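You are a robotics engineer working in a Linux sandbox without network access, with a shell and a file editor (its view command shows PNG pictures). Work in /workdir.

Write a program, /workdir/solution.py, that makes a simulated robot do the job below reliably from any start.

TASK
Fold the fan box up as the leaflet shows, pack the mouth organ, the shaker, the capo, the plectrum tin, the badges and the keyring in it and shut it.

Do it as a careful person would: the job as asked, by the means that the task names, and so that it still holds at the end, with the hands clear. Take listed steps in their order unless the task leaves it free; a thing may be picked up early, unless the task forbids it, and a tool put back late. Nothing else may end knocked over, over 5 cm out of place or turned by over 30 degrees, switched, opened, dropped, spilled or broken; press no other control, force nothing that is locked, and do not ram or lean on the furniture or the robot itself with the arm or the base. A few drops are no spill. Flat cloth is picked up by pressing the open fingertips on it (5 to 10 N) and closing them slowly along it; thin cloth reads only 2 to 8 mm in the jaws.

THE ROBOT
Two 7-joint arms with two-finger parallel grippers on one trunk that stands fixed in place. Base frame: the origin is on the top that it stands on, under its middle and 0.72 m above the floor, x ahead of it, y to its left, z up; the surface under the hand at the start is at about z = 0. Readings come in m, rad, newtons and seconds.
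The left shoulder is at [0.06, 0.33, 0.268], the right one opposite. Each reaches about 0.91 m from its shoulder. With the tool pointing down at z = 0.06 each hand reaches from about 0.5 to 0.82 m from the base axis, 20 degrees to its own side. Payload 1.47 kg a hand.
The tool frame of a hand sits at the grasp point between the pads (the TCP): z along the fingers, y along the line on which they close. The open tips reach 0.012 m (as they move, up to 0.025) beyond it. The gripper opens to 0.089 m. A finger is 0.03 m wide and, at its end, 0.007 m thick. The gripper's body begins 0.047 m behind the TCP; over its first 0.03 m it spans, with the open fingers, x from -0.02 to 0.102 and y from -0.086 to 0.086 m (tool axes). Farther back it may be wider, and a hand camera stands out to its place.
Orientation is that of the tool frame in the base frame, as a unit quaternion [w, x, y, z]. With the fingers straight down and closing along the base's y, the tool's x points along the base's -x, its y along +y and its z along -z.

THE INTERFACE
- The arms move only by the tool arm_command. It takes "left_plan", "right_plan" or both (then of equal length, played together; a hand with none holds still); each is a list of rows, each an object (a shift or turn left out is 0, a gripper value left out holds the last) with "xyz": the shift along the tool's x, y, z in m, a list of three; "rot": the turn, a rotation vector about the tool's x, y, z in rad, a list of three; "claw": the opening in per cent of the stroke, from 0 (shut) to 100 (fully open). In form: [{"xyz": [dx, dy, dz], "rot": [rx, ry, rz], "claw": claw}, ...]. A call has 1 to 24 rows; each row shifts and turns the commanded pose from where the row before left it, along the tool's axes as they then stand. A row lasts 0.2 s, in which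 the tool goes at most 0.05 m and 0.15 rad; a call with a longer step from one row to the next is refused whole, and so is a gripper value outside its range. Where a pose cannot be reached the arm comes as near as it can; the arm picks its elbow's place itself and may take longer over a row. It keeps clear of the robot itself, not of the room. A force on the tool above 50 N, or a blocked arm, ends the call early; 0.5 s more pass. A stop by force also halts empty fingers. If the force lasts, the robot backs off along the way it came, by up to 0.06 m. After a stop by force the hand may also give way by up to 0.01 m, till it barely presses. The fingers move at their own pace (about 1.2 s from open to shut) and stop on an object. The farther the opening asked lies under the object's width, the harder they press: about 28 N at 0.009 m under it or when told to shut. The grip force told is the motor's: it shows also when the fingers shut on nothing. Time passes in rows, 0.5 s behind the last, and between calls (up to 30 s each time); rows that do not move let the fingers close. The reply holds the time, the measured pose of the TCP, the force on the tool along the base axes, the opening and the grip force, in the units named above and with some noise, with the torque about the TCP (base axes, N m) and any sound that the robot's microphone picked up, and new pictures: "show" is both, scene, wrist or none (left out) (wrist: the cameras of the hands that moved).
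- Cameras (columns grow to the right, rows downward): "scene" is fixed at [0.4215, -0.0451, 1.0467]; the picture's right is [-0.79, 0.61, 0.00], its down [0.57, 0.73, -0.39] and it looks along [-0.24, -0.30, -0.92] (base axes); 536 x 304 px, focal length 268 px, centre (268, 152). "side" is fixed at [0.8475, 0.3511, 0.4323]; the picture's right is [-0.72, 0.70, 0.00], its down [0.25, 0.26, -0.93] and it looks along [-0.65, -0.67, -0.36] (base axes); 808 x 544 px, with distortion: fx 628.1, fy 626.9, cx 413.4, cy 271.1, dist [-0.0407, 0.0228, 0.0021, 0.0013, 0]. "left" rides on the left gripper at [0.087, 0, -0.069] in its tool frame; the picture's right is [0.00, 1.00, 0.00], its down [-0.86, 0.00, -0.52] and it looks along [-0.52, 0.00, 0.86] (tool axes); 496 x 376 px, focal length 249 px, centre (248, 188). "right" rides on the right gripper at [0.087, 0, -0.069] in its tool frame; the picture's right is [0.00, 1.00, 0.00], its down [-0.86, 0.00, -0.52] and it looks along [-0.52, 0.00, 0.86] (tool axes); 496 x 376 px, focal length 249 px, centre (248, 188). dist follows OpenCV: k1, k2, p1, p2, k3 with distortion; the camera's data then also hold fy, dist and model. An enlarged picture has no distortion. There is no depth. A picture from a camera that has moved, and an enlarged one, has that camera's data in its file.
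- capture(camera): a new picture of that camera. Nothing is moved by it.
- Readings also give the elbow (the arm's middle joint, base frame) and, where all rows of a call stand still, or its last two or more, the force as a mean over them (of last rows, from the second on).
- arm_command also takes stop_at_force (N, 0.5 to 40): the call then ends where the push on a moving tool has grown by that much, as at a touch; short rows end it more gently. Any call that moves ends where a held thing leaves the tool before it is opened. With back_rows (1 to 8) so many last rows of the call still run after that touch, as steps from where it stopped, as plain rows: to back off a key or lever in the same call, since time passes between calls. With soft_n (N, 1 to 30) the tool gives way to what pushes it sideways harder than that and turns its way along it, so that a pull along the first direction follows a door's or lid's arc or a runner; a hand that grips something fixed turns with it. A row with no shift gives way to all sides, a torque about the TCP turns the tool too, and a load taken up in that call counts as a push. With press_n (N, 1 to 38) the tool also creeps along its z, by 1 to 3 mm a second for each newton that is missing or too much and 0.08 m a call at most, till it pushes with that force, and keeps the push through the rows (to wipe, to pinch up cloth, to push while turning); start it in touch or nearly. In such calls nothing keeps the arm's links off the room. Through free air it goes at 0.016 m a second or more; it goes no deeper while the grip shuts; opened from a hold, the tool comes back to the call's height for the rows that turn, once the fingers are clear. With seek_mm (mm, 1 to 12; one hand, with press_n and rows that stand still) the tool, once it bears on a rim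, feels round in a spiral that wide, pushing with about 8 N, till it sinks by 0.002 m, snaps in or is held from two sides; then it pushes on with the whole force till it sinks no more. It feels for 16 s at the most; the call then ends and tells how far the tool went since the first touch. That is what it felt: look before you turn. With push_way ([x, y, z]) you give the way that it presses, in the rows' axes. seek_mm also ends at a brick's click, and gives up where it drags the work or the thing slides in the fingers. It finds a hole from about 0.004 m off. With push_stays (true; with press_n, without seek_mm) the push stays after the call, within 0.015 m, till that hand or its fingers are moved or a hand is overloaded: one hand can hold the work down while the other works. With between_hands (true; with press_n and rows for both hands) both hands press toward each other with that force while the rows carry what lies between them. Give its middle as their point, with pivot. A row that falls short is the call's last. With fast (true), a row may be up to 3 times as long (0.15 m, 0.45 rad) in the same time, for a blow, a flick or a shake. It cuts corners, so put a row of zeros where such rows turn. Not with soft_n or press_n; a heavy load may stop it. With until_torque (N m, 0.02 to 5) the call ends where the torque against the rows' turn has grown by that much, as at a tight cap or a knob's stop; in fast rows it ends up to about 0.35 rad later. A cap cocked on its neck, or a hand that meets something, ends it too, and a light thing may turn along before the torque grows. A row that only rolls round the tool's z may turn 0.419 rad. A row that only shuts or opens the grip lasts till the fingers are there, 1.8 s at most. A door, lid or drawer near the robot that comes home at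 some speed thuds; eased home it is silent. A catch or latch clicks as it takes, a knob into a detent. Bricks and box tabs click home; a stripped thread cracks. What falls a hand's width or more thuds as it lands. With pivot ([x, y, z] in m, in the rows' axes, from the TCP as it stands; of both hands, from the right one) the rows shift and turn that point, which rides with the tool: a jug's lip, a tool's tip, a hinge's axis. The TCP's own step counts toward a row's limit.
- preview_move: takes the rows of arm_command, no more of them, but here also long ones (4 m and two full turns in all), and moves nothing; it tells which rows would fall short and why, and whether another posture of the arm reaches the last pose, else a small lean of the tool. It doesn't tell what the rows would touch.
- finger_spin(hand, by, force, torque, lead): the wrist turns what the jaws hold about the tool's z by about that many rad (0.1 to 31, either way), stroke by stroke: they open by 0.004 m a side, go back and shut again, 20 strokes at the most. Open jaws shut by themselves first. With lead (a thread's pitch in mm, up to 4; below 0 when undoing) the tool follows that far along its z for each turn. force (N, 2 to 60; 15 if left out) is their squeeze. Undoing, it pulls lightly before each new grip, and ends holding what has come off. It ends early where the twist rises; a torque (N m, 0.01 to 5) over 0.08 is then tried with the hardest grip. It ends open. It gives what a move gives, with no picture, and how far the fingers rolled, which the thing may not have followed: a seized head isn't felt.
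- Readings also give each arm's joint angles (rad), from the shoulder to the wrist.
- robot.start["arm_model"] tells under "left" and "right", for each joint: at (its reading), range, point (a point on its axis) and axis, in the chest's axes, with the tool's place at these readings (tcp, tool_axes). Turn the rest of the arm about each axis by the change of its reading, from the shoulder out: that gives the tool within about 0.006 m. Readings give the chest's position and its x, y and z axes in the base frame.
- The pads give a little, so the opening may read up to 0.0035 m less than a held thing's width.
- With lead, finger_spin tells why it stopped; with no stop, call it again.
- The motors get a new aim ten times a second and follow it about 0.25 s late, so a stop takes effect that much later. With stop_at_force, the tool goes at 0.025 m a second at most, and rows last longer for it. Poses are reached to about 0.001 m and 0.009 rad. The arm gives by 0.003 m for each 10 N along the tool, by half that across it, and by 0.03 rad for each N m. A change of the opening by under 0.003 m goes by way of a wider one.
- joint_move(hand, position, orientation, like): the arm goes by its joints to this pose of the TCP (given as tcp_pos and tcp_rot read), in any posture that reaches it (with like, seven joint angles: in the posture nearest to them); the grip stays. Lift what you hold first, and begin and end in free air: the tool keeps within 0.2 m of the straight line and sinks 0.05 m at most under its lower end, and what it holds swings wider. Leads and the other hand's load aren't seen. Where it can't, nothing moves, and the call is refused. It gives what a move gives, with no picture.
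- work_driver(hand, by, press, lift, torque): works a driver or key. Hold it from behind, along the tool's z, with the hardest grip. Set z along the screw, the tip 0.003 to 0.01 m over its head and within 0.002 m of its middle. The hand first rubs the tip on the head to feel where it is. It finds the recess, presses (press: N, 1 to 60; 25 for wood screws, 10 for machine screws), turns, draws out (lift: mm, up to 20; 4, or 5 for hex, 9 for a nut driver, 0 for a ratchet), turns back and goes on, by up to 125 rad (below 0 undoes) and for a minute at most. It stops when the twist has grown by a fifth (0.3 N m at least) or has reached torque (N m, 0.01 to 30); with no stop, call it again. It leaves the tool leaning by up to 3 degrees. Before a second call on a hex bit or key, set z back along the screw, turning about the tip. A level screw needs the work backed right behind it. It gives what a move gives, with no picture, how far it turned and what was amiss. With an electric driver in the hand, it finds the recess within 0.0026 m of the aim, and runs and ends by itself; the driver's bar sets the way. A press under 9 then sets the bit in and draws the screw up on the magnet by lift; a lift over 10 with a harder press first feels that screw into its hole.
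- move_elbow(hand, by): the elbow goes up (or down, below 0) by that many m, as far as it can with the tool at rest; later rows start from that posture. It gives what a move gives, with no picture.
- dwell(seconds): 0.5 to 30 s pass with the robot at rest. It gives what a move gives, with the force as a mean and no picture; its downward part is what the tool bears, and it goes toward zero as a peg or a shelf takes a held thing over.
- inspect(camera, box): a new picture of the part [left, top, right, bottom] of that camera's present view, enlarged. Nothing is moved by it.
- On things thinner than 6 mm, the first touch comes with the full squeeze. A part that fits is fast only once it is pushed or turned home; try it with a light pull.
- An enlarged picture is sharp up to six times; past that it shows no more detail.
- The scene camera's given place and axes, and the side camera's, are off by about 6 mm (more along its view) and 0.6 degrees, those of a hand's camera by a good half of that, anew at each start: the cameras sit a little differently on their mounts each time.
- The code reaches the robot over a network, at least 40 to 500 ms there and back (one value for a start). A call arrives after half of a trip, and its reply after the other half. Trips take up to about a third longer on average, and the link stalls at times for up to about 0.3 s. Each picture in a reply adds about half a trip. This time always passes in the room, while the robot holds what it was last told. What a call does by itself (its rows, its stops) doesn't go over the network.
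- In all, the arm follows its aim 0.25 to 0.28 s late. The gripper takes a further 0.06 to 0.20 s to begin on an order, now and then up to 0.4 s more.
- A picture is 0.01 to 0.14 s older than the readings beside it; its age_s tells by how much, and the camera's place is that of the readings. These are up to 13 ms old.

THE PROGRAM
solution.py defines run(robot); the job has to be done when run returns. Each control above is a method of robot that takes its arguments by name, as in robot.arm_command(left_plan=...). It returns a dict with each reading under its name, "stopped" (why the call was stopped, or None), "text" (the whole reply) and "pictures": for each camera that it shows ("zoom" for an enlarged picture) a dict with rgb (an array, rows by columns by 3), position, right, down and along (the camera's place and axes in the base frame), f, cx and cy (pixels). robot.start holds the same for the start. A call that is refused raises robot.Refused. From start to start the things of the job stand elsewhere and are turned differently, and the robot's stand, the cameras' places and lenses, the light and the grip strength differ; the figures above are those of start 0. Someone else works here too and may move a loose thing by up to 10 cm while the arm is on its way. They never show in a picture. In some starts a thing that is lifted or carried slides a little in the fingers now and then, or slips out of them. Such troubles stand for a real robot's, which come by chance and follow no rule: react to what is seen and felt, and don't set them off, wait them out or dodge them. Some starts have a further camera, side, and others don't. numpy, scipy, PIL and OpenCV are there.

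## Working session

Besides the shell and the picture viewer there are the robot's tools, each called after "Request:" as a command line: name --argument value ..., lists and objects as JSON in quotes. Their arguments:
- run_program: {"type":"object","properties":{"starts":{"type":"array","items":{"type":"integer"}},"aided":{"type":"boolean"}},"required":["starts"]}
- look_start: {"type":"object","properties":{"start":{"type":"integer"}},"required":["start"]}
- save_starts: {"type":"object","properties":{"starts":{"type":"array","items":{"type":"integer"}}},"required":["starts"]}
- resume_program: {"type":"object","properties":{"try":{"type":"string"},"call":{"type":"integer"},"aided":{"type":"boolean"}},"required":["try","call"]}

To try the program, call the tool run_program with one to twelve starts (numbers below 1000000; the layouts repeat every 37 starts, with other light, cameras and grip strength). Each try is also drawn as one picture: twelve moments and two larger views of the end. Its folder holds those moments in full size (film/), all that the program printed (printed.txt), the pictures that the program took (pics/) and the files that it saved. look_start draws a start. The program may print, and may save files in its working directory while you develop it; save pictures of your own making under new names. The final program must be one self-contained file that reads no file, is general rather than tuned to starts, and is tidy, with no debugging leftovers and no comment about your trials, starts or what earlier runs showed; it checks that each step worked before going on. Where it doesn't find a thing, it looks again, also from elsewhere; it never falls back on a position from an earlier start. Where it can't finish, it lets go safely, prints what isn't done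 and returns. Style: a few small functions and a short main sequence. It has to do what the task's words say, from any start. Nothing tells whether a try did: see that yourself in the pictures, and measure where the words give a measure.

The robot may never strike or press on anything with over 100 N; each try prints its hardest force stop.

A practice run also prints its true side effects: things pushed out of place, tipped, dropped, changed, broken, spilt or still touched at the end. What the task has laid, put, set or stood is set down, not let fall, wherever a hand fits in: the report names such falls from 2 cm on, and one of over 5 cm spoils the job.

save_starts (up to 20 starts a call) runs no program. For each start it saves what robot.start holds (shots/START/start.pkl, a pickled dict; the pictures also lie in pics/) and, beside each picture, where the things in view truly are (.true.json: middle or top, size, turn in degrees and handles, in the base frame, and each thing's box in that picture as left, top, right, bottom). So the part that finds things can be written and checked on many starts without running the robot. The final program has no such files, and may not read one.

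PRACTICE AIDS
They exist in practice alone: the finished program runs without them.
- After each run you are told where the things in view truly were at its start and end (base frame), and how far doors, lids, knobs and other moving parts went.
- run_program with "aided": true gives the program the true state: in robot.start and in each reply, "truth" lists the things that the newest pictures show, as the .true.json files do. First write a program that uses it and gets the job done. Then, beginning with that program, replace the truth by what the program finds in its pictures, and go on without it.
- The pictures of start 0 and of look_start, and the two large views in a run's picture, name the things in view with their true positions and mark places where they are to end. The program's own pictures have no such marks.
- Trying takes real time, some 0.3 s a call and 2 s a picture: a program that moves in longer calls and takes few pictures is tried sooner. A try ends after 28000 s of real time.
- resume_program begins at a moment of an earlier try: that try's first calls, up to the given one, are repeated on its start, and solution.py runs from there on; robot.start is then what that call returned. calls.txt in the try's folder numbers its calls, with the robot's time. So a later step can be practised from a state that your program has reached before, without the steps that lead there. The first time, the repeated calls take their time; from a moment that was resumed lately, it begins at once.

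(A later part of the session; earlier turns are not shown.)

```bash
cd /workdir && cat dev/fold.py
```

```text
# ---------------------------------------------------------------- folding

RIM = np.array([[sx * 0.092, y, 0.048] for sx in (1, -1) for y in np.arange(-0.14, 0.141, 0.02)]
               + [[sx * 0.0925, y, 0.04] for sx in (1, -1) for y in np.arange(0.18, 0.31, 0.02)]
               + [[sx * x, sy * 0.088, 0.047] for sx in (1, -1) for sy in (1, -1) for x in (0.045, 0.065, 0.085)])


def standing(folds):
    """Points of the card that stand off the desk when it is folded so."""
    points = Box(0, 0, 0).folded(folds).points()
    return points[points[:, 2] > 0.025]


def clears(pose, upright):
    """Whether the hand, but for its fingertips, stays off these points of upright card."""
    return gap(pose.p + HAND[2:, :3] @ pose.R.T, HAND[2:, 3], upright, 0.003) > 0


def holds(points, away, upright=RIM):
    """Poses of shut fingertips on the card at the points, leaning roughly away from the work."""
    leans = [(away, 12), (away, 30)] + [(turn(Z, a) @ away, 30) for a in (-90, -45, 45, 90)]
    poses = [tips_at(np.r_[point[:2], CARD], down(turn(Z, a) @ X, *lean))
             for point in points for a in (0, 90, 180, 270) for lean in leans]
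    return [pose for pose in poses if clears(pose, upright)]


def hold_and_reach(bench, job, push=-14 * Z):
    """One hand holds the card down; the other comes to the start of its way, which is returned.
    Should the step have to be done again, another way and another hold are preferred."""
    arms, box, (work, hold) = bench.arms, bench.box, bench.plan(job, bench.box)
    way = [[box.pose(pose) for pose in stroke] for stroke in job.ways[work.index]]
    job.costs[work.index] += 0.004
    if hold:
        job.costs[:, hold.index] += 0.004
        pose = box.pose(job.holds[hold.index])
        bench.approach(hold, lifted(pose, 0.04))
        arms.press(hold.hand, pose, box.R @ push)
    else:
        arms.park(other_hand(work.hand))
    bench.approach(work, way[0][0], other_holds=bool(hold))
    return work.hand, way


def round_crease(first, last, r, last_r=None, out=0.0, z=0.0):
    """Pairs of distance out from a crease and height, on an arc round it."""
    return [(r * cos(a) + out, r * sin(a) + z) for r, a in zip(np.linspace(r, last_r or r, 9), np.linspace(first, last, 9))]


def scoop_job(name, width, along, inside, bend, o=0.05, first=32):
    """A pad meets the edge of a flat panel, lifts it by friction and bends it upright. Then the shut
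    fingertips lay it over and take it down by its free edge."""
    hinge, out = PANELS[name].hinge, PANELS[name].out
    lift = [((width - 0.008) * cos(a), (width - 0.008) * sin(a)) for a in range(0, first + 1, 8)]
    sweep = [(width + 0.011, 0.025)] + round_crease(70, 128, width - 0.011, out=0.009, z=0.001)
    sweep += [(width * cos(a) + 0.004, width * sin(a) - 0.0005) for a in (131, 141, 152, 163)]

    def way(start, R):
        strokes = [[tips_at(start + out * d + Z * z, R, o, out) for d, z in stroke]
                   for stroke in ([(width + 0.009, 0.006), (width + 0.009, 0)], lift, bend)]
        return strokes + [[tips_at(start + out * d + Z * z, R) for d, z in sweep]] * name.endswith(('side', 'wing'))
    side = np.cross(Z, out)
    starts = [hinge + abs(side) * s for s in along]
    ways = [way(start, turn(out, slant) @ down(camera * side, out, 6)) for start in starts for camera in (1, -1) for slant in (0, -25, 25)]
    poses = [holds([start - out * d for d in inside], -out) for start in starts]
    in_line = np.equal.outer(np.arange(len(ways)) // 6, [k for k, some in enumerate(poses) for _ in some])
    slanted = np.arange(len(ways))[:, None] % 3 > 0
    return Job(ways, sum(poses, []), ~in_line + 0.006 * slanted)


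def push_edge(bench, hand, start, pose, inward, newtons):
    """Sets the pad on the desk and pushes it against the card's edge; returns how far past the pose it had to go."""
    arms, on_desk = bench.arms, bench.desk.depth(bench.desk.top, lower_tip(start)) > 0
    idle, extra = arms.force(hand), 0.0
    for sink in (0.0022, 0.0033, 0.0044) if on_desk else (0.0005,):
        arms.go(hand, moved(start, -sink * Z), step=0.002, rest=2)
        if (arms.force(hand) - idle)[2] > 2:
            break
    sink += 0.0002 * newtons * max(0, inward @ arms.to_shoulder(hand))
    for _ in range(4):
        arms.go(hand, moved(pose, inward * extra - sink * Z), step=0.004, rest=2)
        missing = newtons + (arms.force(hand) - idle) @ inward
        if missing < 2:
            break
        extra += min(missing / 1500, 0.005)
    return extra if missing < newtons / 2 else None


def lift_edge(bench, hand, hover, desk, lift, inward, newtons):
    """A first short lift leaves the edge off the desk, so that the pad can then take it from lower down."""
    arms = bench.arms
    for more in (0, 1, 3, 5):
        arms.settle(hand, hover)
        idle = arms.force(hand)
        extra = push_edge(bench, hand, desk, lift[0], inward, newtons + more)
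        if extra is None:
            arms.shift(hand, 0.01 * Z)
            continue
        arms.go(hand, [moved(pose, inward * extra) for pose in lift[1:]], step=0.008, rest=2)
        lifting = (idle - arms.force(hand)) @ inward > 1.5
        arms.go(hand, [moved(lift[-1], -0.03 * inward), moved(hover, 0.02 * Z - 0.005 * inward)])
        if lifting:
            return extra
    raise Trouble('the pad slips off the edge of the card')


def lay_over(arms, hand, sweep, out):
    """Card springs back by half, so the panel is bent as far as it goes."""
    arms.go(hand, [lifted(arms.aim[hand], 0.09), lifted(sweep[0], 0.09)._replace(o=None)])
    arms.shut(hand)
    arms.go(hand, sweep[:-4])
    arms.follow(hand, sweep[-4:], out)
    for _ in range(4):
        if arms.force(hand)[2] < 16:
            arms.shift(hand, -0.003 * Z + 0.001 * arms.to_shoulder(hand), step=0.003, rest=2)
    arms.go(hand, moved(sweep[-4], 0.03 * Z - 0.01 * out), step=0.012)


def scoop(bench, job, name, newtons=17):
    arms, angle, out = bench.arms, bench.box[name], PANELS[name].out
    hand, ((hover, desk), lift, bend, *sweep) = hold_and_reach(bench, job, newtons * (0.35 * out - 1.8 * Z))
    inward = bench.box.R @ -out
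    if angle < 38 or not sweep:
        extra = lift_edge(bench, hand, hover, desk, lift, inward, newtons) if angle < 8 else 0.004
        arms.go(hand, hover)
        arms.go(hand, [desk, moved(bend[0], inward * extra / 2)], step=0.005)
        arms.go(hand, [moved(pose, inward * extra / 2) for pose in bend[1:]], step=0.015, rest=2)
        arms.go(hand, [bend[-2], bend[-3]])
    if sweep:
        lay_over(arms, hand, sweep[0], -inward)
    arms.rise(hand)


def against(point, push, R, off=0.0):
    """Shut fingertips at the back of an upright panel through the point, to be pushed that way."""
    thick = abs(push @ R[:, 0]) * 0.015 + abs(push @ R[:, 1]) * 0.01 + max(0, -push @ R[:, 2]) * (0.052 - point[2])
    return tips_at(point - push * (thick + CARD / 2 + off), R)


def ear_job(name, first=-45, last=165, spots=(0.03, 0.115), upright=RIM):
    """Shut fingertips sweep an upright ear round its crease. They never overhang it, push low down and rise
    on the way, so that the side does not lean in and the ear's tip does not dig into the card under it."""
    sx, sy = np.sign(PANELS[name].hinge[:2])

    def at(R, angle, off=0.0):
        along, across = sy * Y * cos(angle) - sx * X * sin(angle), -sx * X * cos(angle) - sy * Y * sin(angle)
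        return against(np.array([sx * 0.0965, sy * 0.088, np.interp(angle, (40, 96), (0.007, 0.014))]) + along * 0.04, across, R, off)
    leans = [(X, 0), (sx * X, 20), (sx * X + sy * Y, 20), (sy * Y, 20)] + [(-sx * X, 20)] * (first > 0)
    turns = [R for a in (0, 90, 180, 270) for lean in leans for R in [down(turn(Z, a) @ X, *lean)] if R[2, 0] > -0.1]
    ways = [[[at(R, first - 20, 0.006)] + [at(R, angle) for angle in np.linspace(first, last, 20)]] for R in turns]
    points = [(-sx * x, -sy * y) for x in (-0.03, 0.03) for y in spots]
    return Job(ways, holds(points, unit([-0.5 * sx, -sy, 0]), upright), 0.008 * abs(np.array(turns)[:, :1, 1]))


def fold_ear(bench, job, name):
    hand, (sweep,) = hold_and_reach(bench, job, -18 * Z)
    bench.arms.go(hand, sweep[1:-3], stop_at_force=8)
    bench.arms.go(hand, sweep[-3:], stop_at_force=12)
    bench.arms.go(hand, sweep[:-9:-2] + [sweep[8]])
    bench.arms.rise(hand)


def press_ear(bench, job, name):
    fold_ear(bench, job, name)
    bench.pressed.add(name)


def on_creases(start, lengths, angles, s, off):
    """The point s along the last panel and off outside it, in a chain of three creases from the floor's edge at start."""
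    turned = np.cumsum([*angles, -90])
    y, z = np.array([*lengths, s, off]) @ np.column_stack([cos(turned), sin(turned)])
    return np.array([0, start + np.sign(start) * y, CARD / 2 + z])


def on_front(wall, rim, inner, s):
    return on_creases(-0.0915, (0.051, 0.0065), (wall, rim, inner), s, 0)


def on_lid(wall, lid, flap, s, off=0.0):
    return on_creases(0.0915, (0.051, 0.1731), (wall, lid, flap), s, off)


def leaning(camera, slant, lean):
    """Fingers that close along the box's y, slanted toward its side and leaning toward its front."""
    return turn(X, lean) @ turn(Y, slant) @ down(camera * X)


def finger_at(point, side, R, o):
    """The pose with the tip of the finger toward the box's front (side -1) or back (side 1) at the point."""
    return Pose(point - R @ [0, side * np.sign(R[1, 1]) * o / 2, tip(o)], R, o)


def curl_job():
    """The fingers hold the inner wall and half the rim, and take the front wall and the rim through these angles."""
    states = ((42, 17), (36, 45), (30, 70), (26, 90), (24, 105))
    return Job([[[Pose(on_front(wall, rim, 0, tip(CARD) * cos(slant) + 0.014 * abs(sin(slant)) - 0.004), leaning(camera, slant, 90 - wall - rim), 0.07)
                  for wall, rim in states]] for camera in (1, -1) for slant in (0, -20, 20)])


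def curl(bench, job, name):
    hand, (path,) = hold_and_reach(bench, job)
    with bench.arms.pinching(hand, 0.05):
        bench.arms.go(hand, [pose._replace(o=0) for pose in path[1:] + path[-2:0:-1]])
    bench.arms.rise(hand)


def square_job(name):
    return Job([[[moved(grip, -0.008 * Z)] * 2] for grip in wall_grips([name])])


def square(bench, job, name):
    """A pinch leaves the side upright."""
    hand, ((grip, _),) = hold_and_reach(bench, job)
    with bench.arms.pinching(hand, grip.o):
        bench.pressed.add(name)
    bench.arms.rise(hand)


def lock_job():
    """The outer fingertip stands the wall up while the inner one rolls the inner wall over the ears and down.
    The pinch then rocks, so that the inner pad draws the tabs off the floor on their way to the slots."""
    reach = [(0.105, 0.035, 50, 0.05), (0.05, 0.04, 50, 0.05), (0.022, 0.045, 50, 0.05)]
    roll = [(0.004, 0.046 - 0.001 * k, 50 - 10 * k, 0.05 - 0.0036 * k) for k in range(6)]
    roll += [(0.003, z, 0, o) for z, o in ((0.037, 0.028), (0.033, 0.025), (0.028, 0.024), (0.022, 0.024), (0.016, 0.024))]

    def way(camera, slant):
        strokes = [[finger_at(np.array([0, -0.0915 - d, z]), -1, leaning(camera, slant, lean), o) for d, z, lean, o in stroke] for stroke in (reach, roll)]
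        return strokes + [[Pose(np.array([0, -0.0875, 0.035]) - 0.008 * R[:, 2], R, 0.034) for lean in (-17, -4) for R in [leaning(camera, slant, lean)]]]
    return Job([way(camera, slant) for camera in (1, -1) for slant in (0, -12, 12)], holds([(x, y) for x in (-0.03, 0.03) for y in (0.04, 0.115)], Y))


def pinch_home(bench, hand, tilted, upright):
    """Pinches the inner wall home and presses the rim till the tabs click."""
    arms = bench.arms
    arms.go(hand, tilted)
    arms.rise(other_hand(hand))
    arms.go(hand, tilted._replace(o=0.02), rest=2)
    with arms.pinching(hand, upright.o):
        arms.go(hand, Pose(upright.p, upright.R, 0), step=0.0005, rest=2)
    arms.go(hand, lifted(upright, 0.1))
    arms.shut(hand)
    arms.press(hand, Pose(bench.box.point([0, -0.087, 0.055]) - upright.R[:, 2] * tip(0), upright.R, 0), -12 * Z)
    arms.rise(hand)


def lock(bench, job, name):
    arms, (hand, (reach, roll, (tilted, upright))) = bench.arms, hold_and_reach(bench, job)
    if bench.box.rolled():
        arms.go(hand, [lifted(reach[0], 0.12), lifted(upright, 0.1)._replace(o=0.045)])
        arms.go(hand, upright._replace(o=0.045), stop_at_force=8)
    else:
        arms.heard.clear()
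        arms.go(hand, reach)
        arms.follow(hand, roll, bench.box.R @ Y)
    pinch_home(bench, hand, tilted, upright)


def back_job():
    """Held by its flap, the lid has its crease broken and then draws the back wall up."""
    states = [(0, 0, 0), (1, 12, 4), (2, 24, 8), (3, 36, 12), (15, 30, 12), (30, 24, 14), (45, 18, 18), (60, 15, 25),
              (72, 13, 31), (83, 12, 38), (92, 12, 44)]
    paths = [[Pose(on_lid(wall, lid, 90 + lean - wall - lid, 0.042), leaning(camera, slant, lean), 0) for wall, lid, lean in states]
             for camera in (1, -1) for slant in (0, -20, 20)]
    ways = [[[moved(path[0], 0.012 * Y)._replace(o=0.085)], path] for path in paths]
    raised = standing({**LOCKED, 'back wall': 90, 'lid': 18, 'flap': 45, 'right wing': 100, 'left wing': 100})
    return Job(ways, holds([(x, y) for x in (-0.03, 0, 0.03) for y in (-0.02, 0.005, 0.03)], -Y, raised))


def raise_back(bench, job, name):
    arms, (hand, (_, path)) = bench.arms, hold_and_reach(bench, job, -20 * Z)
    arms.go(hand, path[0]._replace(o=0.03), step=0.003)
    arms.height = 0.29
    with arms.pinching(hand, 0.085):
        arms.go(hand, path[1:], step=0.012, rest=2)
        arms.go(hand, path[-2:5:-1], step=0.02)
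    arms.rise(hand)
```

```bash
cd /workdir && cat dev/pack.py dev/shut.py
```

```text
# ---------------------------------------------------------------- packing

CARRY = 0.095
CLEARLY, FAINTLY = 0.62, 0.4


def bottom_at(bench, point):
    """The height of what a thing at this point lies on."""
    on_card = cdist([point[:2]], bench.box.points()[:, :2]).min() < 0.012
    return BOARD[2] if bench.desk.depth(bench.desk.board, point) > 0 else CARD * on_card


def spot(bench, view, item, near, reach, least):
    """Notes where the view shows the item, if it fits at least so well; returns the score and the place."""
    score, place = find_item(view, item, near, reach, bottom_at(bench, near))
    if score > least:
        bench.places[item] = place
    return score, place


def seek(bench, item):
    """Looks for the item on the board, in the box and round them till it is seen clearly; else takes the best sighting."""
    board, box, sightings = bench.desk.middle_of_board, bench.box.c, []
    for target in (board, box, (board + box) / 2, board + 0.1 * X, board - 0.1 * Y, board + 0.1 * Y, bench.box.point(0.2 * Y)):
        view = bench.view_from_above(target, bench.arms.height + 0.08)
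        sightings.append({one: spot(bench, view, one, target, 0.2, CLEARLY) for one in ITEMS if one not in bench.places}[item])
        if item in bench.places:
            return
    score, place = max(sightings, key=lambda sighting: sighting[0])
    if score < FAINTLY:
        raise Trouble('the %s is not to be seen' % item.name)
    bench.places[item] = place


def slot_of(item, frame, flip=0):
    return Frame(*frame.point([*item.slot[:2], 0])[:2], frame.yaw + item.slot[2] + flip)


def is_packed(bench, item):
    """Whether the item lies in its slot, out of the way of the lid's wings and flap."""
    if item not in bench.places:
        return False
    place = bench.places[item]
    middle = bench.box.local(place.c)[:2]
    extent = abs(turn(Z, place.yaw - bench.box.yaw)[:2, :2]) @ (np.array(item.size[:2]) / 2 - item.corner) + item.corner
    return np.linalg.norm(middle - item.slot[:2]) < 0.012 and (abs(middle - (0, 0.004)) + extent < (0.08, 0.085)).all()


def pack_ways(bench, item, frame):
    """Pairs of poses at which the item is taken and set down, and what speaks against each."""
    (length, width, _), place, ways, costs = item.size, bench.places[item], [], []
    upright, bottom = frame.point(bench.box.local([p for p in bench.box.points() if p[2] > 0.02])), bottom_at(bench, place.c)
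    shifts, turns = ([0], (0, 45, 90, 135)) if length == width else (np.array([0, -0.35, 0.35]) * (length - 0.02), [0])
    for shift, camera, slant, flip in product(shifts, (1, -1), (0, -12, 12, -22, 22, -32, 32), (0, 180)):
        grips = [tips_at(np.array([shift, 0, 0.004]), leaning(camera, slant, lean), width) for lean in (0, -10, 10)]
        put = slot_of(item, frame, flip).pose(moved(grips[0], CARD * Z))
        if put.R[2, 0] > -0.45:
            blocked = not all(clears(lifted(put, z), upright) for z in (0, 0.07, 0.11, 0.15))
            for turned, grip in product(turns, grips):
                ways.append((Frame(*place.c[:2], place.yaw + turned).pose(moved(grip, bottom * Z)), put))
                costs.append(blocked + 0.08 * tilt(put) + 0.3 * abs(shift) + 0.1 * abs(grip.R[2, 1]))
    return ways, np.array(costs)


def plan_pack(item, bench, frame):
    """The plan for taking the item, and the postures through which it is carried to the box."""
    if item not in bench.places:
        return Plan(None, None, None, 1.0), None
    planner, (ways, costs), best = bench.planner, pack_ways(bench, item, frame), []
    things, lid = planner.things, [[*frame.point(p), 0.01] for p in bench.box.local(bench.box.points()[::3]) if p[2] > 0.06]
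    planner.things, o = np.vstack([bench.desk.sheet_balls, *lid]), item.size[1] + 0.016
    for hand in HANDS:
        (first, taking, *_), (last, putting, *_) = (
            planner.rate(hand, [[lifted(pose._replace(o=o), z) for z in (CARRY, 0, 0.15)] for pose in poses]) for poses in zip(*ways))
        postures = np.linspace(first, last, 11)
        carrying = planner.clearance(hand, postures.reshape(-1, 7), np.full(postures.size // 7, o))[0].reshape(11, -1).min(0)
        room = np.min([taking, putting, carrying], 0) - (costs >= 1)
        score = planner.worth(room) - costs - 0.001 * abs(last - first)[:, 6]
        best.append((score.max(), Plan(hand, score.argmax(), first[score.argmax()], room[score.argmax()]), postures[:, score.argmax()]))
    planner.things = things
    return max(best, key=lambda b: b[0])[1:]


def take_up(bench, item, plan):
    """Looks once more from close above the item and grips it; returns the poses for taking it and setting it down."""
    arms, hand, o = bench.arms, plan.hand, item.size[1] + 0.018
    (take, _), before = pack_ways(bench, item, bench.box)[0][plan.index], bench.places.pop(item)
    arms.park(other_hand(hand))
    arms.over(plan, take._replace(o=OPEN))
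    arms.go(hand, lifted(take)._replace(o=None))
    score, place = spot(bench, bench.picture(hand), item, before.c, 0.05, CLEARLY)
    if score < FAINTLY or np.linalg.norm(place.c - before.c) > 0.02:
        raise Trouble('the %s has been moved' % item.name)
    bench.places[item] = Frame(*place.c[:2], before.yaw + (place.yaw - before.yaw + 90) % 180 - 90)
    take, put = pack_ways(bench, item, bench.box)[0][plan.index]
    arms.grip(hand, o)
    arms.go(hand, lifted(take, take.p[2] + 0.03)._replace(o=o))
    arms.go(hand, take._replace(o=o), stop_at_force=6)
    del bench.places[item]
    if not 0.012 < arms.grip(hand, 0) < item.size[1] + 0.006:
        arms.grip(hand, o)
        raise Trouble('the fingers missed the %s' % item.name)
    return take, put


def pack(item, bench):
    arms = bench.arms
    if item not in bench.places:
        return seek(bench, item)
    plan, postures = plan_pack(item, bench, bench.box)
    hand, (take, put) = plan.hand, take_up(bench, item, plan)
    arc = [Pose(np.r_[p[:2], CARRY], R, None) for p, R in zip(*bench.planner.arms[hand].forward(postures[1:-1])[:2])]
    try:
        arms.go(hand, [pose._replace(o=None) for pose in [lifted(take, CARRY), *arc, lifted(put, CARRY), lifted(put, put.p[2] + 0.025)]], carrying=True)
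        arms.move(hand, moved(put, -0.002 * Z)._replace(o=None), carrying=True, stop_at_force=4)
    finally:
        arms.grip(hand, max(arms.pose(hand).o, item.size[1] - 0.002) + 0.008)
    arms.rise(hand)
    view = bench.picture(hand)
    bench.know(fit([view], bench.box, reaches=(8, 4, 2)))
    bench.places.clear()
    for one in ITEMS:
        spot(bench, view, one, slot_of(one, bench.box).c, 0.02, 0.5)


# ---------------------------------------------------------------- shutting

def tuck_ways():
    """Shut fingertips stand before the box while its lid is swung over. Then, astride the lid's front crease,
    one fingertip lowers the lid while the other tucks the flap in."""
    def rear(wall, lid):
        return on_lid(wall, lid, 0, -0.018, CARD / 2)

    def astride(lid, flap):
        chord = rear(88, lid) - on_lid(88, lid, flap, 0.026, CARD / 2)
        return rear(88, lid), np.degrees(np.arctan2(chord[2], chord[1])), np.linalg.norm(chord)

    def way(camera, slant):
        stop = against(np.array([0, -0.0915, 0.025]), Y, leaning(camera, slant, 30), -0.002)
        strokes = [[finger_at(point, 1, leaning(camera, slant, lean), o) for point, lean, o in stroke] for stroke in (take, tuck, home)]
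        return [[moved(stop, -0.025 * Y), stop], [moved(stop, 0.18 * Z - 0.025 * Y), lifted(strokes[0][0], 0.21)]] + strokes
    take = [astride(lid, flap) for lid, flap in ((54, 62), (64, 55))]
    tuck = [astride(lid, flap) for lid, flap in ((66, 62), (69, 75), (72, 90), (75, 102), (78, 102), (81, 98))]
    home = [(rear(89, lid), lean, 0.036) for lid, lean in ((82, 20), (85, 5), (91, 0))]
    return [way(camera, slant) for camera in (1, -1) for slant in (0, -15, 15)]


def swing_ways():
    """Shut fingertips swing the lid over from behind, and then stand behind the back wall."""
    steps = ((15, 0, 0.163), (28, 4, 0.163), (40, 7, 0.163), (52, 10, 0.158), (64, 12, 0.143), (76, 14, 0.125),
             (86, 18, 0.108), (88, 30, 0.105), (88, 45, 0.105), (88, 60, 0.105))
    turns = [turn(Y, slant) @ down(camera, Y, 35) for camera in (X, -X, Y) for slant in (0, -15, 15, -30, 30)]
    return [[[Pose(on_lid(wall, lid, 0, s - 0.1731, 0.011) - R[:, 2] * tip(0), R, 0) for wall, lid, s in steps],
             [against(np.array([0, 0.0925, 0.03]), -Y, R)]] for R in turns]


def plan_shut(tucks, swings, bench, frame):
    costs = 0.03 * np.add.outer([tilt(way[-1][-1]) for way in tucks], [tilt(way[0][0]) for way in swings])
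    return bench.planner.together([[frame.pose(pose) for pose in outline(way)] for way in tucks],
                                  [[frame.pose(pose) for pose in [lifted(swing[0]), *swing[::3], *stop]] for swing, stop in swings], costs, 2)


def shut(tucks, swings, bench):
    arms, back, (work, hold) = bench.arms, bench.box.R @ Y, plan_shut(tucks, swings, bench, bench.box)
    before, (up, over), take, tuck, home, swing, (stop,) = ([bench.box.pose(pose) for pose in stroke] for stroke in tucks[work.index] + swings[hold.index])
    bench.approach(work, before[0])
    arms.go(work.hand, before[1], step=0.006)
    bench.approach(hold, moved(swing[0], back * 0.03), other_holds=True)
    arms.go(hold.hand, swing, step=0.015)
    arms.go(work.hand, [before[0], up, over], rest=4)
    arms.go(work.hand, take, step=0.015)
    arms.go(hold.hand, [moved(swing[-1], 0.12 * back), moved(stop, back * 0.025)])
    arms.go(hold.hand, stop, step=0.006, rest=2)
    for pose in tuck + home:
        arms.go(work.hand, pose, step=0.008, rest=2)
        if np.linalg.norm(arms.force(work.hand)) > 20:
            raise Trouble('the lid jams')
    if arms.force(work.hand)[2] < 6:
        bench.pressed.add('lid')
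    arms.rise(work.hand)
    arms.shift(hold.hand, back * 0.02, step=0.006)
```

```bash
cd /workdir && cat dev/see.py dev/desk.py; cat dev/trace.py | head -120; cat show.sh pk.sh /tmp/loc.py /tmp/ears.py; cat dev/mkresume.py
```

```text
# ---------------------------------------------------------------- seeing the box

CELL = 0.005
DESK = grid(np.arange(-0.25, 0.75, CELL), np.arange(-0.9, 0.9, CELL))
Lens = namedtuple('Lens', 'mount cast')


class View:
    """A hand camera's picture. Colours are logarithms, so that their differences hold in shadow."""

    def __init__(self, picture, lens, balls):
        self.picture, self.lens = picture, lens
        self.f, self.centre = picture['f'], np.array([picture['cx'], picture['cy']]) - 0.5
        self.colour = np.log(picture['rgb'].astype(np.float32) + 4)
        self.teal = np.clip(self.colour[..., 1] - self.colour[..., 0], -0.15, 0.45) / 0.6
        height, width = self.teal.shape
        rays = self.rays(grid(np.arange(0, height, 4), np.arange(0, width, 4))[..., 1::-1])
        offsets = balls[:, :3] - self.camera()[0]
        tangent = np.sum(offsets ** 2, 1) - balls[:, 3] ** 2
        hidden = (rays @ offsets[tangent > 0].T > np.sqrt(tangent[tangent > 0])).any(-1)
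        hidden[-5:] = True
        self.clear = cv2.resize((~hidden).astype(np.float32), (width, height))

    def camera(self):
        """Its place and axes, corrected by the shift and the turn found for its mount."""
        axes = np.array([self.picture[name] for name in ('right', 'down', 'along')])
        return self.picture['position'] + self.lens.mount[:3] @ axes, Rotation.from_rotvec(self.lens.mount[3:]).as_matrix() @ axes

    def project(self, points):
        eye, axes = self.camera()
        local = (points - eye) @ axes.T
        return self.centre + self.f * local[..., :2] / np.maximum(local[..., 2:], 1e-3)

    def rays(self, pixels):
        rays = np.concatenate([(pixels - self.centre) / self.f, np.ones_like(pixels[..., :1])], -1) @ self.camera()[1]
        return rays / np.linalg.norm(rays, axis=-1, keepdims=True)

    def sees(self, pixels):
        return sample(self.clear, pixels) > 0.99


def sample(image, pixels):
    """The image at rows of pixels; zero outside it."""
    return cv2.remap(image, np.clip(pixels, -9, 9999).astype(np.float32), None, cv2.INTER_LINEAR)


def seen_edges(view, box, reach):
    """The edge marks at which the view ought to show teal ending, and where within reach pixels it does.
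    Gives the marks, their panels, their pixels and normals in the picture, the offsets and the contrasts."""
    eye, _ = view.camera()
    facing = np.sign(np.sum((eye - box.shifts) * box.turns[:, :, 2], 1))
    marks = EDGES + np.outer(facing[EDGE_PANEL], Z) * CARD / 2
    pixels, along, out = (view.project(box.placed(marks + d, EDGE_PANEL)) for d in (0, 0.001 * np.cross(Z, NORMALS), 0.001 * NORMALS))
    normals = (along - pixels)[:, ::-1] * (1, -1)
    normals *= (np.sign(np.sum(normals * (out - pixels), 1)) / (np.linalg.norm(normals, axis=1) + 1e-9))[:, None]
    inside, outside = box.face_hit(eye, view.rays(np.vstack([pixels - 1.5 * normals, pixels + (1 + 3 * ON_CREASE[:, None]) * normals]))).reshape(2, -1)
    steps = np.arange(-reach - 1, reach + 1.1, 0.5)
    lines = pixels[:, None] + steps[:, None] * normals[:, None]
    use = (inside == EDGE_PANEL) & (outside < 0) & view.sees(lines).all(1)
    profile = sample(view.teal, lines)[use]
    drop = profile[:, :-4] - profile[:, 4:]
    best = (drop * (1 - 0.3 * abs(steps[2:-2]) / reach)).argmax(1)
    near = (abs(np.arange(drop.shape[1]) - best[:, None]) <= 2) * drop.clip(0) ** 2 + 1e-9
    return marks[use], EDGE_PANEL[use], pixels[use], normals[use], near @ steps[2:-2] / near.sum(1), drop.max(1)


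def support(views, box):
    """How well the pictures bear out the edges and the faces of this box."""
    score = 0.0
    for view in views:
        *_, offsets, contrasts = seen_edges(view, box, 3)
        score += np.sum(np.clip(contrasts / 0.4, 0, 1) * (1 - (offsets / 4) ** 2) - 0.4)
        pixels = grid(np.arange(5, view.teal.shape[1], 10), np.arange(5, view.teal.shape[0], 10)).reshape(1, -1, 3)[..., :2]
        covered = (box.face_hit(view.camera()[0], view.rays(pixels[0])) >= 0) & view.sees(pixels)[0]
        score += 0.5 * np.sum(np.sign(sample(view.teal, pixels)[0, covered] - 0.25))
    return score


def agreement(views, box, reach=3):
    """The share of the box's edges that the views show where they belong."""
    contrasts = np.concatenate([seen_edges(view, box, reach)[-1] for view in views])
    return (np.sum(contrasts > 0.2) + 5) / (len(contrasts) + 10)


def fit(views, box, creases=(), mounts=(), reaches=(8, 4, 2, 2), without=()):
    """Adjusts the box's place, the named creases and the given camera mounts to the edges in the views."""
    first = np.r_[box.c[:2], box.yaw, [box[name] for name in creases], np.ravel(mounts)]
    spread = np.r_[0.01, 0.01, 3, [8] * len(creases), ([0.002] * 3 + [0.003] * 3) * len(mounts)]

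    def unpack(change):
        values = first + change * spread
        for mount, value in zip(mounts, values[3 + len(creases):].reshape(-1, 6)):
            mount[:] = value
        return Box(*values[:3], {**box.angles, **{name: max(angle, -90 if 'ear' in name else -2) for name, angle in zip(creases, values[3:])}})

    def errors(change, found):
        now = unpack(change)
        return np.concatenate([change] + [
            (np.sum((view.project(now.placed(marks, panels)) - pixels) * normals, 1) - offsets)[(contrasts > 0.2) & trusted[panels]]
            for view, (marks, panels, pixels, normals, offsets, contrasts) in zip(views, found)])
    change, trusted = np.zeros(len(first)), np.array([not hangs_on(name, without) for name in NAMES])
    for reach in reaches:
        found = [seen_edges(view, unpack(change), reach) for view in views]
        change = least_squares(errors, change, args=(found,), loss='cauchy', f_scale=reach / 3, max_nfev=8).x
    return unpack(change)


def search(views, box, reach, turns):
    """The place within reach, and the turn, at which the box covers teal and its outline borders on something else."""
    local, best = box.at(Frame(0, 0, 0)), []
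    shifts = grid(*[np.linspace(-reach, reach, 21)] * 2).reshape(-1, 1, 3)
    faces, ring = local.placed(FACES, FACE_PANEL)[::2], local.placed(EDGES + 0.012 * NORMALS, EDGE_PANEL)[::2]
    open_ring = [ring[box.face_hit(view.camera()[0], box.point(ring) - view.camera()[0]) < 0] for view in views]
    for yaw in box.yaw + np.asarray(turns):
        frame, score = Frame(*box.c[:2], yaw), 0
        for view, around in zip(views, open_ring):
            for points, weight in ((faces, 1), (around, -1)):
                pixels = view.project(frame.point(points) + shifts)
                score = score + weight * np.sum(view.sees(pixels) * (sample(view.teal, pixels) - 0.25), 1)
        best.append((score.max(), Frame(*(box.c + shifts[score.argmax(), 0])[:2], yaw)))
    return box.at(max(best, key=lambda b: b[0])[1])


def find_box(views, box):
    """The box, folded as given, wherever the views show most teal."""
    teal = sum(view.sees(pixels) & (sample(view.teal, pixels) > 0.3) for view in views for pixels in [view.project(DESK)])
    i, j = np.unravel_index(cv2.blur((teal > 0).astype(np.float32), (50, 50)).argmax(), teal.shape)
    box = search(views, box.at(Frame(*DESK[i, j, :2], 0)), 0.16, range(0, 360, 8))
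    return fit(views, search(views, box, 0.02, range(-6, 7, 2)), reaches=(12, 6, 3))


def find_folds(views, box, choices):
    """From each list of choices the folds that fit the views best; then all are adjusted together."""
    box = fit(views, box, reaches=(16, 8, 4), without=[name for options in choices for name in options[0]])
    for options in choices:
        likely = sorted((box.folded(option) for option in [{}] + options), key=partial(support, views))[-3:]
        box = max((fit(views, one, list(options[0]), reaches=(8, 4, 2)) for one in likely), key=partial(support, views))
    fixed = LOCKED if box.rolled() else {}
    return fit(views, box.folded(fixed), [name for name in NAMES if abs(box[name]) > 3 and name not in fixed], reaches=(4, 2, 2))


def angles(name, first, last, step=6):
    return [{name: angle} for angle in range(first, last + 1, step)]


def crossed(some, others):
    return [{**one, **other} for one in some for other in others]


# ---------------------------------------------------------------- seeing the desk and the things on it

WOOD, GREY = np.array([0.27, -0.43]), np.array([0.06, -0.08])
Item = namedtuple('Item', 'name size corner chroma slot')
ITEMS = [Item('mouth organ', (0.104, 0.03, 0.022), 0.001, (1.05, -0.25), (-0.055, 0.028, 90)),
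         Item('shaker', (0.07, 0.034, 0.02), 0.005, (0.37, -0.48), (-0.002, -0.037, 90)),
         Item('capo', (0.074, 0.032, 0.017), 0.001, (0.16, -0.17), (-0.003, 0.043, 90)),
         Item('plectrum tin', (0.06, 0.035, 0.016), 0.005, (0.28, -1.15), (0.052, -0.04, 90)),
         Item('badges', (0.048, 0.048, 0.018), 0.024, (0.67, -0.85), (0.05, 0.036, 0)),
         Item('keyring', (0.046, 0.038, 0.019), 0.001, (0.14, -0.19), (-0.055, -0.052, 90))]
BOARD = (0.25, 0.21, 0.008)


def chroma(colour):
    return colour[..., ::2] - colour[..., 1:2]


def colour_cast(views, box):
    """How the wood round the flat blank looks to a camera, against how it looks in plain light."""
    ring = box.placed(EDGES + 0.02 * NORMALS, EDGE_PANEL)[None]
    return np.median(np.vstack([chroma(sample(view.colour, pixels))[view.sees(pixels) & (sample(view.teal, pixels) < 0)]
                                for view in views for pixels in [view.project(ring)]]), 0) - WOOD


def edge_turns(image):
    """For each pixel, the way its edge runs, as cosine and sine of twice the angle; weak edges count less."""
    dx, dy = (np.atleast_3d(cv2.Sobel(image, cv2.CV_32F, *order)) / 8 for order in ((1, 0), (0, 1)))
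    return np.stack([(dx * dx - dy * dy).sum(2), (2 * dx * dy).sum(2)], 2) / ((dx * dx + dy * dy).sum(2, keepdims=True) + 0.005)


def rectangle(size, corner, yaw, steps):
    """How deep the points of a square grid lie in a rectangle with round corners."""
    beyond = abs(grid(steps, steps) @ turn(Z, yaw))[..., :2] - np.array(size[:2]) / 2 + corner
    return corner - np.linalg.norm(beyond.clip(0), axis=2) - beyond.max(2).clip(None, 0)


def mean_under(image, stencil):
    weight = np.linalg.norm(np.atleast_3d(stencil), axis=2).sum()
    return cv2.matchTemplate(image.astype(np.float32), (stencil / weight).astype(np.float32), cv2.TM_CCORR)


def best_match(scores, points):
    """The highest of the scores, which are given for each turn, and the frame at which it is reached."""
    yaw = max(scores, key=lambda yaw: scores[yaw].max())
    i, j = np.add(np.unravel_index(scores[yaw].argmax(), scores[yaw].shape), (len(points) - len(scores[yaw])) // 2)
    return scores[yaw].max(), Frame(*points[i, j, :2], yaw)


def find_item(view, item, near, reach, bottom, cell=0.0015):
    """How well, and where within reach of the point near, the item's outline and colour fit the view best."""
    k = int(np.hypot(*item.size[:2]) / 2 / cell) + 3
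    inner, outer = (np.arange(-n, n + 1) * cell for n in (k, k + int(reach / cell)))
    points = grid(near[0] + outer, near[1] + outer, bottom + item.size[2])
    pixels = view.project(points)
    colour, clear, tint = sample(view.colour, pixels), view.sees(pixels), item.chroma - GREY
    seen = chroma(cv2.blur(colour, (2, 2))) - view.lens.cast - GREY
    off = seen - np.clip(seen @ tint / (tint @ tint), 0.6, 1.4)[..., None] * tint
    edges, alike = edge_turns(colour) * clear[..., None], np.exp(-np.sum(off ** 2, 2) / (0.022 + 0.03 * tint @ tint)) * clear
    scores = {}
    for yaw in range(0, 180 if item.size[0] > item.size[1] else 1, 3):
        depth = rectangle(item.size, item.corner, yaw, inner) / cell
        rim = edge_turns(depth.astype(np.float32)) * np.exp(-2.2 * depth ** 2)[..., None]
        scores[yaw] = mean_under(edges, rim) * (0.25 + 0.75 * mean_under(alike, abs(depth - 3) < 1.7))
    return best_match(scores, points)


def find_board(wood, other):
    """A patch of the board's size with wood all round it."""
    depths = {yaw: rectangle(BOARD, 0, yaw, np.arange(-36, 37) * CELL) for yaw in range(0, 180, 3)}
    score, board = best_match({yaw: mean_under(other, depth > 0) * mean_under(wood, abs(depth + 0.012) < 0.008)
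                               for yaw, depth in depths.items()}, DESK)
    if score < 0.4:
        raise Trouble('the board with the gifts is not to be seen')
    return board


def signed_distance(mask):
    """How deep each cell lies in the mask; below zero outside it."""
    inside, outside = (cv2.distanceTransform(m.astype(np.uint8), cv2.DIST_L2, 5) for m in (mask, ~mask))
    return CELL * (np.minimum(inside, 200) - np.minimum(outside, 200))


def patches(mask, narrowest, area):
    """The outlines, in cells, of the mask's larger parts."""
    solid = cv2.morphologyEx(mask.astype(np.uint8), cv2.MORPH_OPEN, np.ones([round(narrowest / CELL)] * 2, np.uint8))
    return [c for c in cv2.findContours(solid, cv2.RETR_EXTERNAL, cv2.CHAIN_APPROX_NONE)[0] if cv2.contourArea(c) * CELL ** 2 > area]


def filled(outlines):
    return cv2.drawContours(np.zeros(DESK.shape[:2], np.uint8), outlines, -1, 1, cv2.FILLED) > 0


class Desk:
    """How deep each spot lies in the desk's top, in the gift board, and in the board or a standing leaflet."""

    def __init__(self, views, box):
        seen, light = np.zeros(DESK.shape[:2], bool), np.zeros(DESK.shape[:2])
        for view in views:
            pixels = view.project(DESK)
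            colour = sample(cv2.blur(view.colour, (3, 3)), pixels)
            wood = np.linalg.norm(chroma(colour) - view.lens.cast - WOOD, axis=2) < 0.15
            seen |= view.sees(pixels)
            light = np.maximum(light, view.sees(pixels) * wood * np.exp(colour[..., 1]))
        lit = filled(patches(light > 0.45 * np.percentile(light[light > 0], 75), 0.025, 0.03))
        rows, columns = (np.flatnonzero(lit.sum(axis) * CELL > 0.08) for axis in (1, 0))
        top = np.zeros_like(lit)
        top[rows[0]:rows[-1] + 1, columns[0]:columns[-1] + 1] = True
        other = seen & (light == 0) & (cdist(DESK.reshape(-1, 3), box.points()[::2]).min(1).reshape(seen.shape) > 0.02)
        board = find_board(light > 0, other)
        self.top, self.middle_of_board = signed_distance(top), board.c
        self.board = signed_distance((abs(board.local(DESK)) < np.array(BOARD) / 2).all(2))
        sheets = filled([cv2.convexHull(c) for c in patches(other & (self.top > 0.015) & (self.board < -0.03), 0.02, 0.008)])
        self.taken = np.maximum(self.board, signed_distance(sheets))
        feet = [DESK[i, j] for outline in patches(sheets, CELL, 0) for j, i in outline[::6, 0]]
        self.sheet_balls = np.array([[x + z / 2, y, z, 0.02] for x, y, _ in feet if 0.1 < x < 0.62
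                                     for z in np.arange(0.02, 0.28, 0.04)]).reshape(-1, 4)
        self.board_balls = np.array([[*p, 0.033] for p in DESK[::7, ::7][self.board[::7, ::7] > 0.01]])

    @staticmethod
    def depth(field, points):
        """How deep the points lie in the top, the board or what is taken."""
        cells = np.round((np.asarray(points) - DESK[0, 0])[..., :2] / CELL).astype(int).clip(0, np.array(field.shape) - 1)
        return field[cells[..., 0], cells[..., 1]]


# ================================================================ development overlay
import time as _time, pickle as _pickle, traceback as _tb
from PIL import Image
np.set_printoptions(suppress=True, precision=4, linewidth=200)
_F, _B, TRUTH, _T0 = [], [], {}, _time.time()
SHORT = {n: ''.join(w[0] for w in n.split()) for n in NAMES}; SHORT.update({'lid': 'lid', 'flap': 'flap', 'rim': 'rim'})
TRUE_NAME = {'rim': 'wall top', 'flap': 'lid flap', 'left wing': 'left lid wing', 'right wing': 'right lid wing'}
def log(*a, loud=False):
    if not _F: _F.append(open('log.txt', 'w'))
    s = 't%4.0f n%3d ' % (_B[0].arms.reading['time'] if _B else 0, _N[0]) + ' '.join(str(x) for x in a)
    _F[0].write(s + '\n'); _F[0].flush()
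    if loud: print(s[:150])
_N = [0]
def _wrap(owner, name, after=None, before=None):
    table = globals() if owner is None else None
    f = table[name] if table else getattr(owner, name)
    def g(*a, **k):
        if before: before(*a, **k)
        r = f(*a, **k)
        if after: after(r, *a, **k)
        return r
    table.__setitem__(name, g) if table else setattr(owner, name, g)
Frame.__repr__ = lambda f: '(%.4f, %.4f, %.1f)' % (f.c[0], f.c[1], f.yaw)
def _trouble(self, *a): Exception.__init__(self, *a); log('TROUBLE', *a, loud=True)
Trouble.__init__ = _trouble
_wrap(Bench, '__init__', after=lambda r, b, robot: _B.append(b))
def _called(r, arms, control, **k):
    _N[0] += 1
    for t in r.get('truth') or []: TRUTH[t['name']] = dict(t, n=_N[0])
    for l in r['text'].split('\n'):
        if 'heard' in l or 'short' in l: log('     ', l[:200])
    if r.get('stopped'): log('      stopped', [x for x in k if 'plan' in x] or control, r['stopped'][:160])
    if control in ('arm_command', 'joint_move'):
        _C.append('n%d t%.0f %s %s ' % (_N[0], r['time'], control[:5], [x[0] + str(len(v)) for x, v in k.items() if 'plan' in x] or k['hand'][0]) + ' | '.join(
            '%s p%s F%s o%.4f' % (h[0], np.array(r[h + '_tcp_pos']), arms.force(h), r[h + '_opening']) for h in HANDS) + '\n')
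        open('moves.txt', 'a').write(_C[-1])
_C = []
_wrap(Arms, 'call', after=_called)
_V, _D = [], []
def _pic(view, bench, hand): _V.append((_N[0], hand, view))
_wrap(Bench, 'picture', after=_pic)
def _overlay(view, box):
    im = view.picture['rgb'].copy(); m, k, px, n, off, c = seen_edges(view, box, 3)
    for p, o, cc in zip(px.round().astype(int), off, c): im[p[1], p[0]] = (255, 255, 0) if cc > 0.2 else (255, 0, 0)
    return im
def _known(r, bench, box):
    t = TRUTH.get('fan box'); fresh = lambda t: t and t['n'] > _N[0] - 3
    s = ' '.join('%s=%.0f' % (SHORT[n], box[n]) + ('/%.0f' % tt['now'] if fresh(tt) else '') for n in NAMES[1:]
                 for tt in [TRUTH.get('fan box ' + TRUE_NAME.get(n, n))] if abs(box[n]) > 3 or fresh(tt) and abs(tt['now']) > 3)
    views = [v for n, h, v in _V[-2:] if n > _N[0] - 2]
    log('  box', box, 'agree %.2f' % agreement(views, box) if views else '', '' if not fresh(t) else 'err %s %.1f' % (((box.c - t['centre'])[:2] * 1000).round(1), (box.yaw - t['yaw'] + 180) % 360 - 180), s)
    if views: Image.fromarray(np.hstack([_overlay(v, box) for v in views])).save('%04d_look.jpg' % _N[0], quality=92)
    _pickle.dump(dict(box=(*box.c[:2], box.yaw, box.angles), lenses={h: tuple(l) for h, l in bench.lenses.items()}, desk=None if _D else _D.append(1) or bench.desk.__dict__, squared=bench.pressed, heard=bench.arms.heard,
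                      places={i.name: (*p.c[:2], p.yaw) for i, p in bench.places.items()}, truth=TRUTH,
                      views=[(h, v.picture, v.clear.astype(np.float16)) for n, h, v in _V[-2:]]), open('%04d_state.pkl' % _N[0], 'wb'))
    del _V[:-2]
_wrap(Bench, 'know', after=_known)
def _planned(r, bench, job, *a):
    pass
def _reach(bench, job, *a):
    w, h = bench.plan(job, bench.box); log('  plan', w.hand, w.index, h and h.index, 'room %.3f' % w.room)
_wrap(None, 'hold_and_reach', before=_reach)
_wrap(None, 'work_through', before=lambda b, stage, later: log('STAGE', [s.name for s in stage], 'real %.0f' % (_time.time() - _T0)))
_wrap(Bench, 'station', after=lambda r, b, steps, patience: log('  station', [s.name for s in steps], '%.3f' % r[0], r[1], 'real %.0f' % (_time.time() - _T0)))
_wrap(None, 'push_edge', after=lambda r, b, hand, *a: log('    edge', r and round(r, 4), b.arms.force(hand)))
_wrap(None, 'find_item', after=lambda r, v, item, *a: log('    item', item.name, '%.2f' % r[0], r[1], TRUTH.get(item.name, {}).get('centre', ''), TRUTH.get(item.name, {}).get('yaw', '')))
_wrap(None, 'take_up', before=lambda b, item, plan: log('  take', item.name, plan.hand, plan.index, 'room %.3f' % plan.room))
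_wrap(Bench, 'check', after=lambda r, b, hand, reach: log('    check %d %.2f' % (reach, agreement([_V[-1][2]], b.box, reach))))
_wrap(Arms, 'route', after=lambda r, arms, hand, q: len(r) != 1 and log('    route', hand, len(r)))
_run = run
def run(robot):
    try: _run(robot)
    except Exception: log(_tb.format_exc()); print(_tb.format_exc()[-600:])
    log('END real %.0f' % (_time.time() - _T0), loud=True)
#!/bin/bash
# show.sh RUN [from n] [to n]
grep -v "check\|route\|left the tool;\|stopped \[" /workdir/runs/$1/log.txt | awk -v a=${2:-0} -v b=${3:-99999} '{n=substr($0,8,4)+0} n>=a&&n<=b' | sed -E 's/^t *[0-9]+ //; s/ fw=90[0-9/]* rim=85[0-9/]* iw=95[0-9/]*/ LOCK/; s/ (rs|ls|rfe|lfe)=90(\/(89|90))?\b//g; s/\(stopped in row ([0-9]+) [^:]*: (.{40}).*/row \1 \2/; s/agree /a/; s/ real [0-9]+//; s/([0-9]\.[0-9]{3})[0-9]/\1/g; s/right/r/g; s/left/l/g; s/  +/ /g' | cut -c1-${W:-170}
#!/bin/bash
# pk.sh RUN a b : packing log, item scores under .4 left out
./show.sh $1 $2 $3 | grep -vE "item [a-z ]+ -?0\.[0-3]" | sed -E 's/ LOCK//; s/ (rbe|lbe|rw|lw|flap)=[0-9/]*//g; s/ item / /; s/, /,/g' | cut -c1-110
import re,sys,numpy as np
np.set_printoptions(suppress=True,precision=4,linewidth=200)
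run,a,b,hand=sys.argv[1],int(sys.argv[2]),int(sys.argv[3]),sys.argv[4]
box=None
for l in open('/workdir/runs/%s/log.txt'%run):
    m=re.match(r't *\d+ n *(\d+) +box \((.*?), (.*?), (.*?)\)',l)
    if m and int(m.group(1))<=a: box=[float(x) for x in m.groups()[1:]]
c,s=np.cos(np.radians(box[2])),np.sin(np.radians(box[2])); R=np.array([[c,-s,0],[s,c,0],[0,0,1]])
for l in open('/workdir/runs/%s/moves.txt'%run):
    n=int(l.split()[0][1:])
    if a<=n<=b:
        out=' '.join(l.split()[:4])
        for h in hand:
            m=re.search(h+r' p\[(.*?)\] F\[(.*?)\] o(\S+)',l)
            p=np.array(m.group(1).split(),float);F=np.array(m.group(2).split(),float)
            out+=' | %s %s F%s o%s'%(h,((p-[box[0],box[1],0])@R*1000).round(1),(F@R).round(1),m.group(3))
        print(out)
import re, sys, glob
for run in sys.argv[1:]:
    L = open(run + '/log.txt').read().split('\n'); last = {}; stage = ''; out = []; pend = None
    for l in L:
        if 'STAGE' in l: stage = l
        if ' box (' in l:
            a = {k: int(t or v) for k, v, t in re.findall(r'(\w+)=(-?\d+)(?:/(-?\d+))?', l)}
            if pend:
                ch = max(('rfe', 'lfe', 'rbe', 'lbe'), key=lambda e: abs(a.get(e, 0) - last.get(e, 0)))
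                s = ch[0] + 's'
                out.append('%s %s%s s%d>%d e%d%s' % (ch if abs(a.get(ch, 0) - last.get(ch, 0)) > 8 else '?', *pend[:2], last.get(s, 0), a.get(s, 0), a.get(ch, 0), ' STOP' if pend[2] else '')); pend = None
            last = a
        m = re.search(r'plan (\w)\w+ (\d+)', l)
        if m and ' ear' in stage and last.get('fw', 0) < 50: pend = [m.group(1), m.group(2), 0]
        if 'TROUBLE' in l and pend: pend[2] = 1
    print(run[5:], ' | '.join(out))
"""mkresume.py RUN CALL FIRST_STAGE [LAST_STAGE] [peek]: builds solution.py that goes on from that call of that run."""
import sys, glob, pickle, zlib, base64, subprocess, re, os
import numpy as np
run, call, first = sys.argv[1], int(sys.argv[2]), int(sys.argv[3]); last = int(sys.argv[4]) if len(sys.argv) > 4 else 99
extra = sys.argv[5:]
ns = {}; exec(open('/workdir/dev/aid.py').read().split('\n')[-2], ns)
def states(run):
    parent = '/workdir/runs/%s/parent.txt' % run
    fs = sorted(glob.glob('/workdir/runs/%s/*_state.pkl' % run))
    return fs
fs = states(run); desk = None
for f in fs[:2]:
    desk = desk or pickle.load(open(f, 'rb'))['desk']
st = pickle.load(open([f for f in fs if int(os.path.basename(f)[:4]) <= call][-1], 'rb'))
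heard = ['click'] * sum(l.count('click') for l in open('/workdir/runs/%s/log.txt' % run) if 'heard' in l and int(re.search(r'n *(\d+)', l).group(1)) <= call)
desk = {k: (v.astype(np.float16).tolist() if 0 else v) for k, v in desk.items()}
blob = dict(box=st['box'], lenses=st['lenses'], squared=st['squared'], places=st['places'], desk=desk, heard=st.get('heard', heard), model=ns['MODEL'])
open('/tmp/resume.py', 'w').write('''
import zlib as _z, base64 as _b
_S = _pickle.loads(_z.decompress(_b.b64decode(%r)))
def _restore(bench):
    bench.desk = Desk.__new__(Desk); bench.desk.__dict__.update(_S['desk'])
    for h, l in _S['lenses'].items(): bench.lenses[h] = Lens(*l)
    bench.pressed, bench.arms.heard = _S['squared'], _S['heard']
    for it in ITEMS:
        if it.name in _S['places']: bench.places[it] = Frame(*_S['places'][it.name])
    box = Box(*_S['box'])
    bench.know(box.folded(LOCKED) if box.rolled() else box)
    if not box['lid'] > 3 and not _S['places']: bench.look(stages()[0][0].choices or ())
Bench.survey = _restore
_stages = stages
stages = lambda: _stages()[%d:%d]
_run2 = run
def run(robot):
    _N[0] = %d
    if 'left_tcp_pos' not in robot.start: robot.start.update(robot.dwell(seconds=0.5)); _N[0] += 1
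    robot.start['arm_model'] = _S['model']
    _run2(robot)
''' % (base64.b64encode(zlib.compress(pickle.dumps(blob), 9)).decode(), first, last + 1, call))
subprocess.run(['/workdir/build.sh', 'dev/trace.py', '/tmp/resume.py'] + extra)
```

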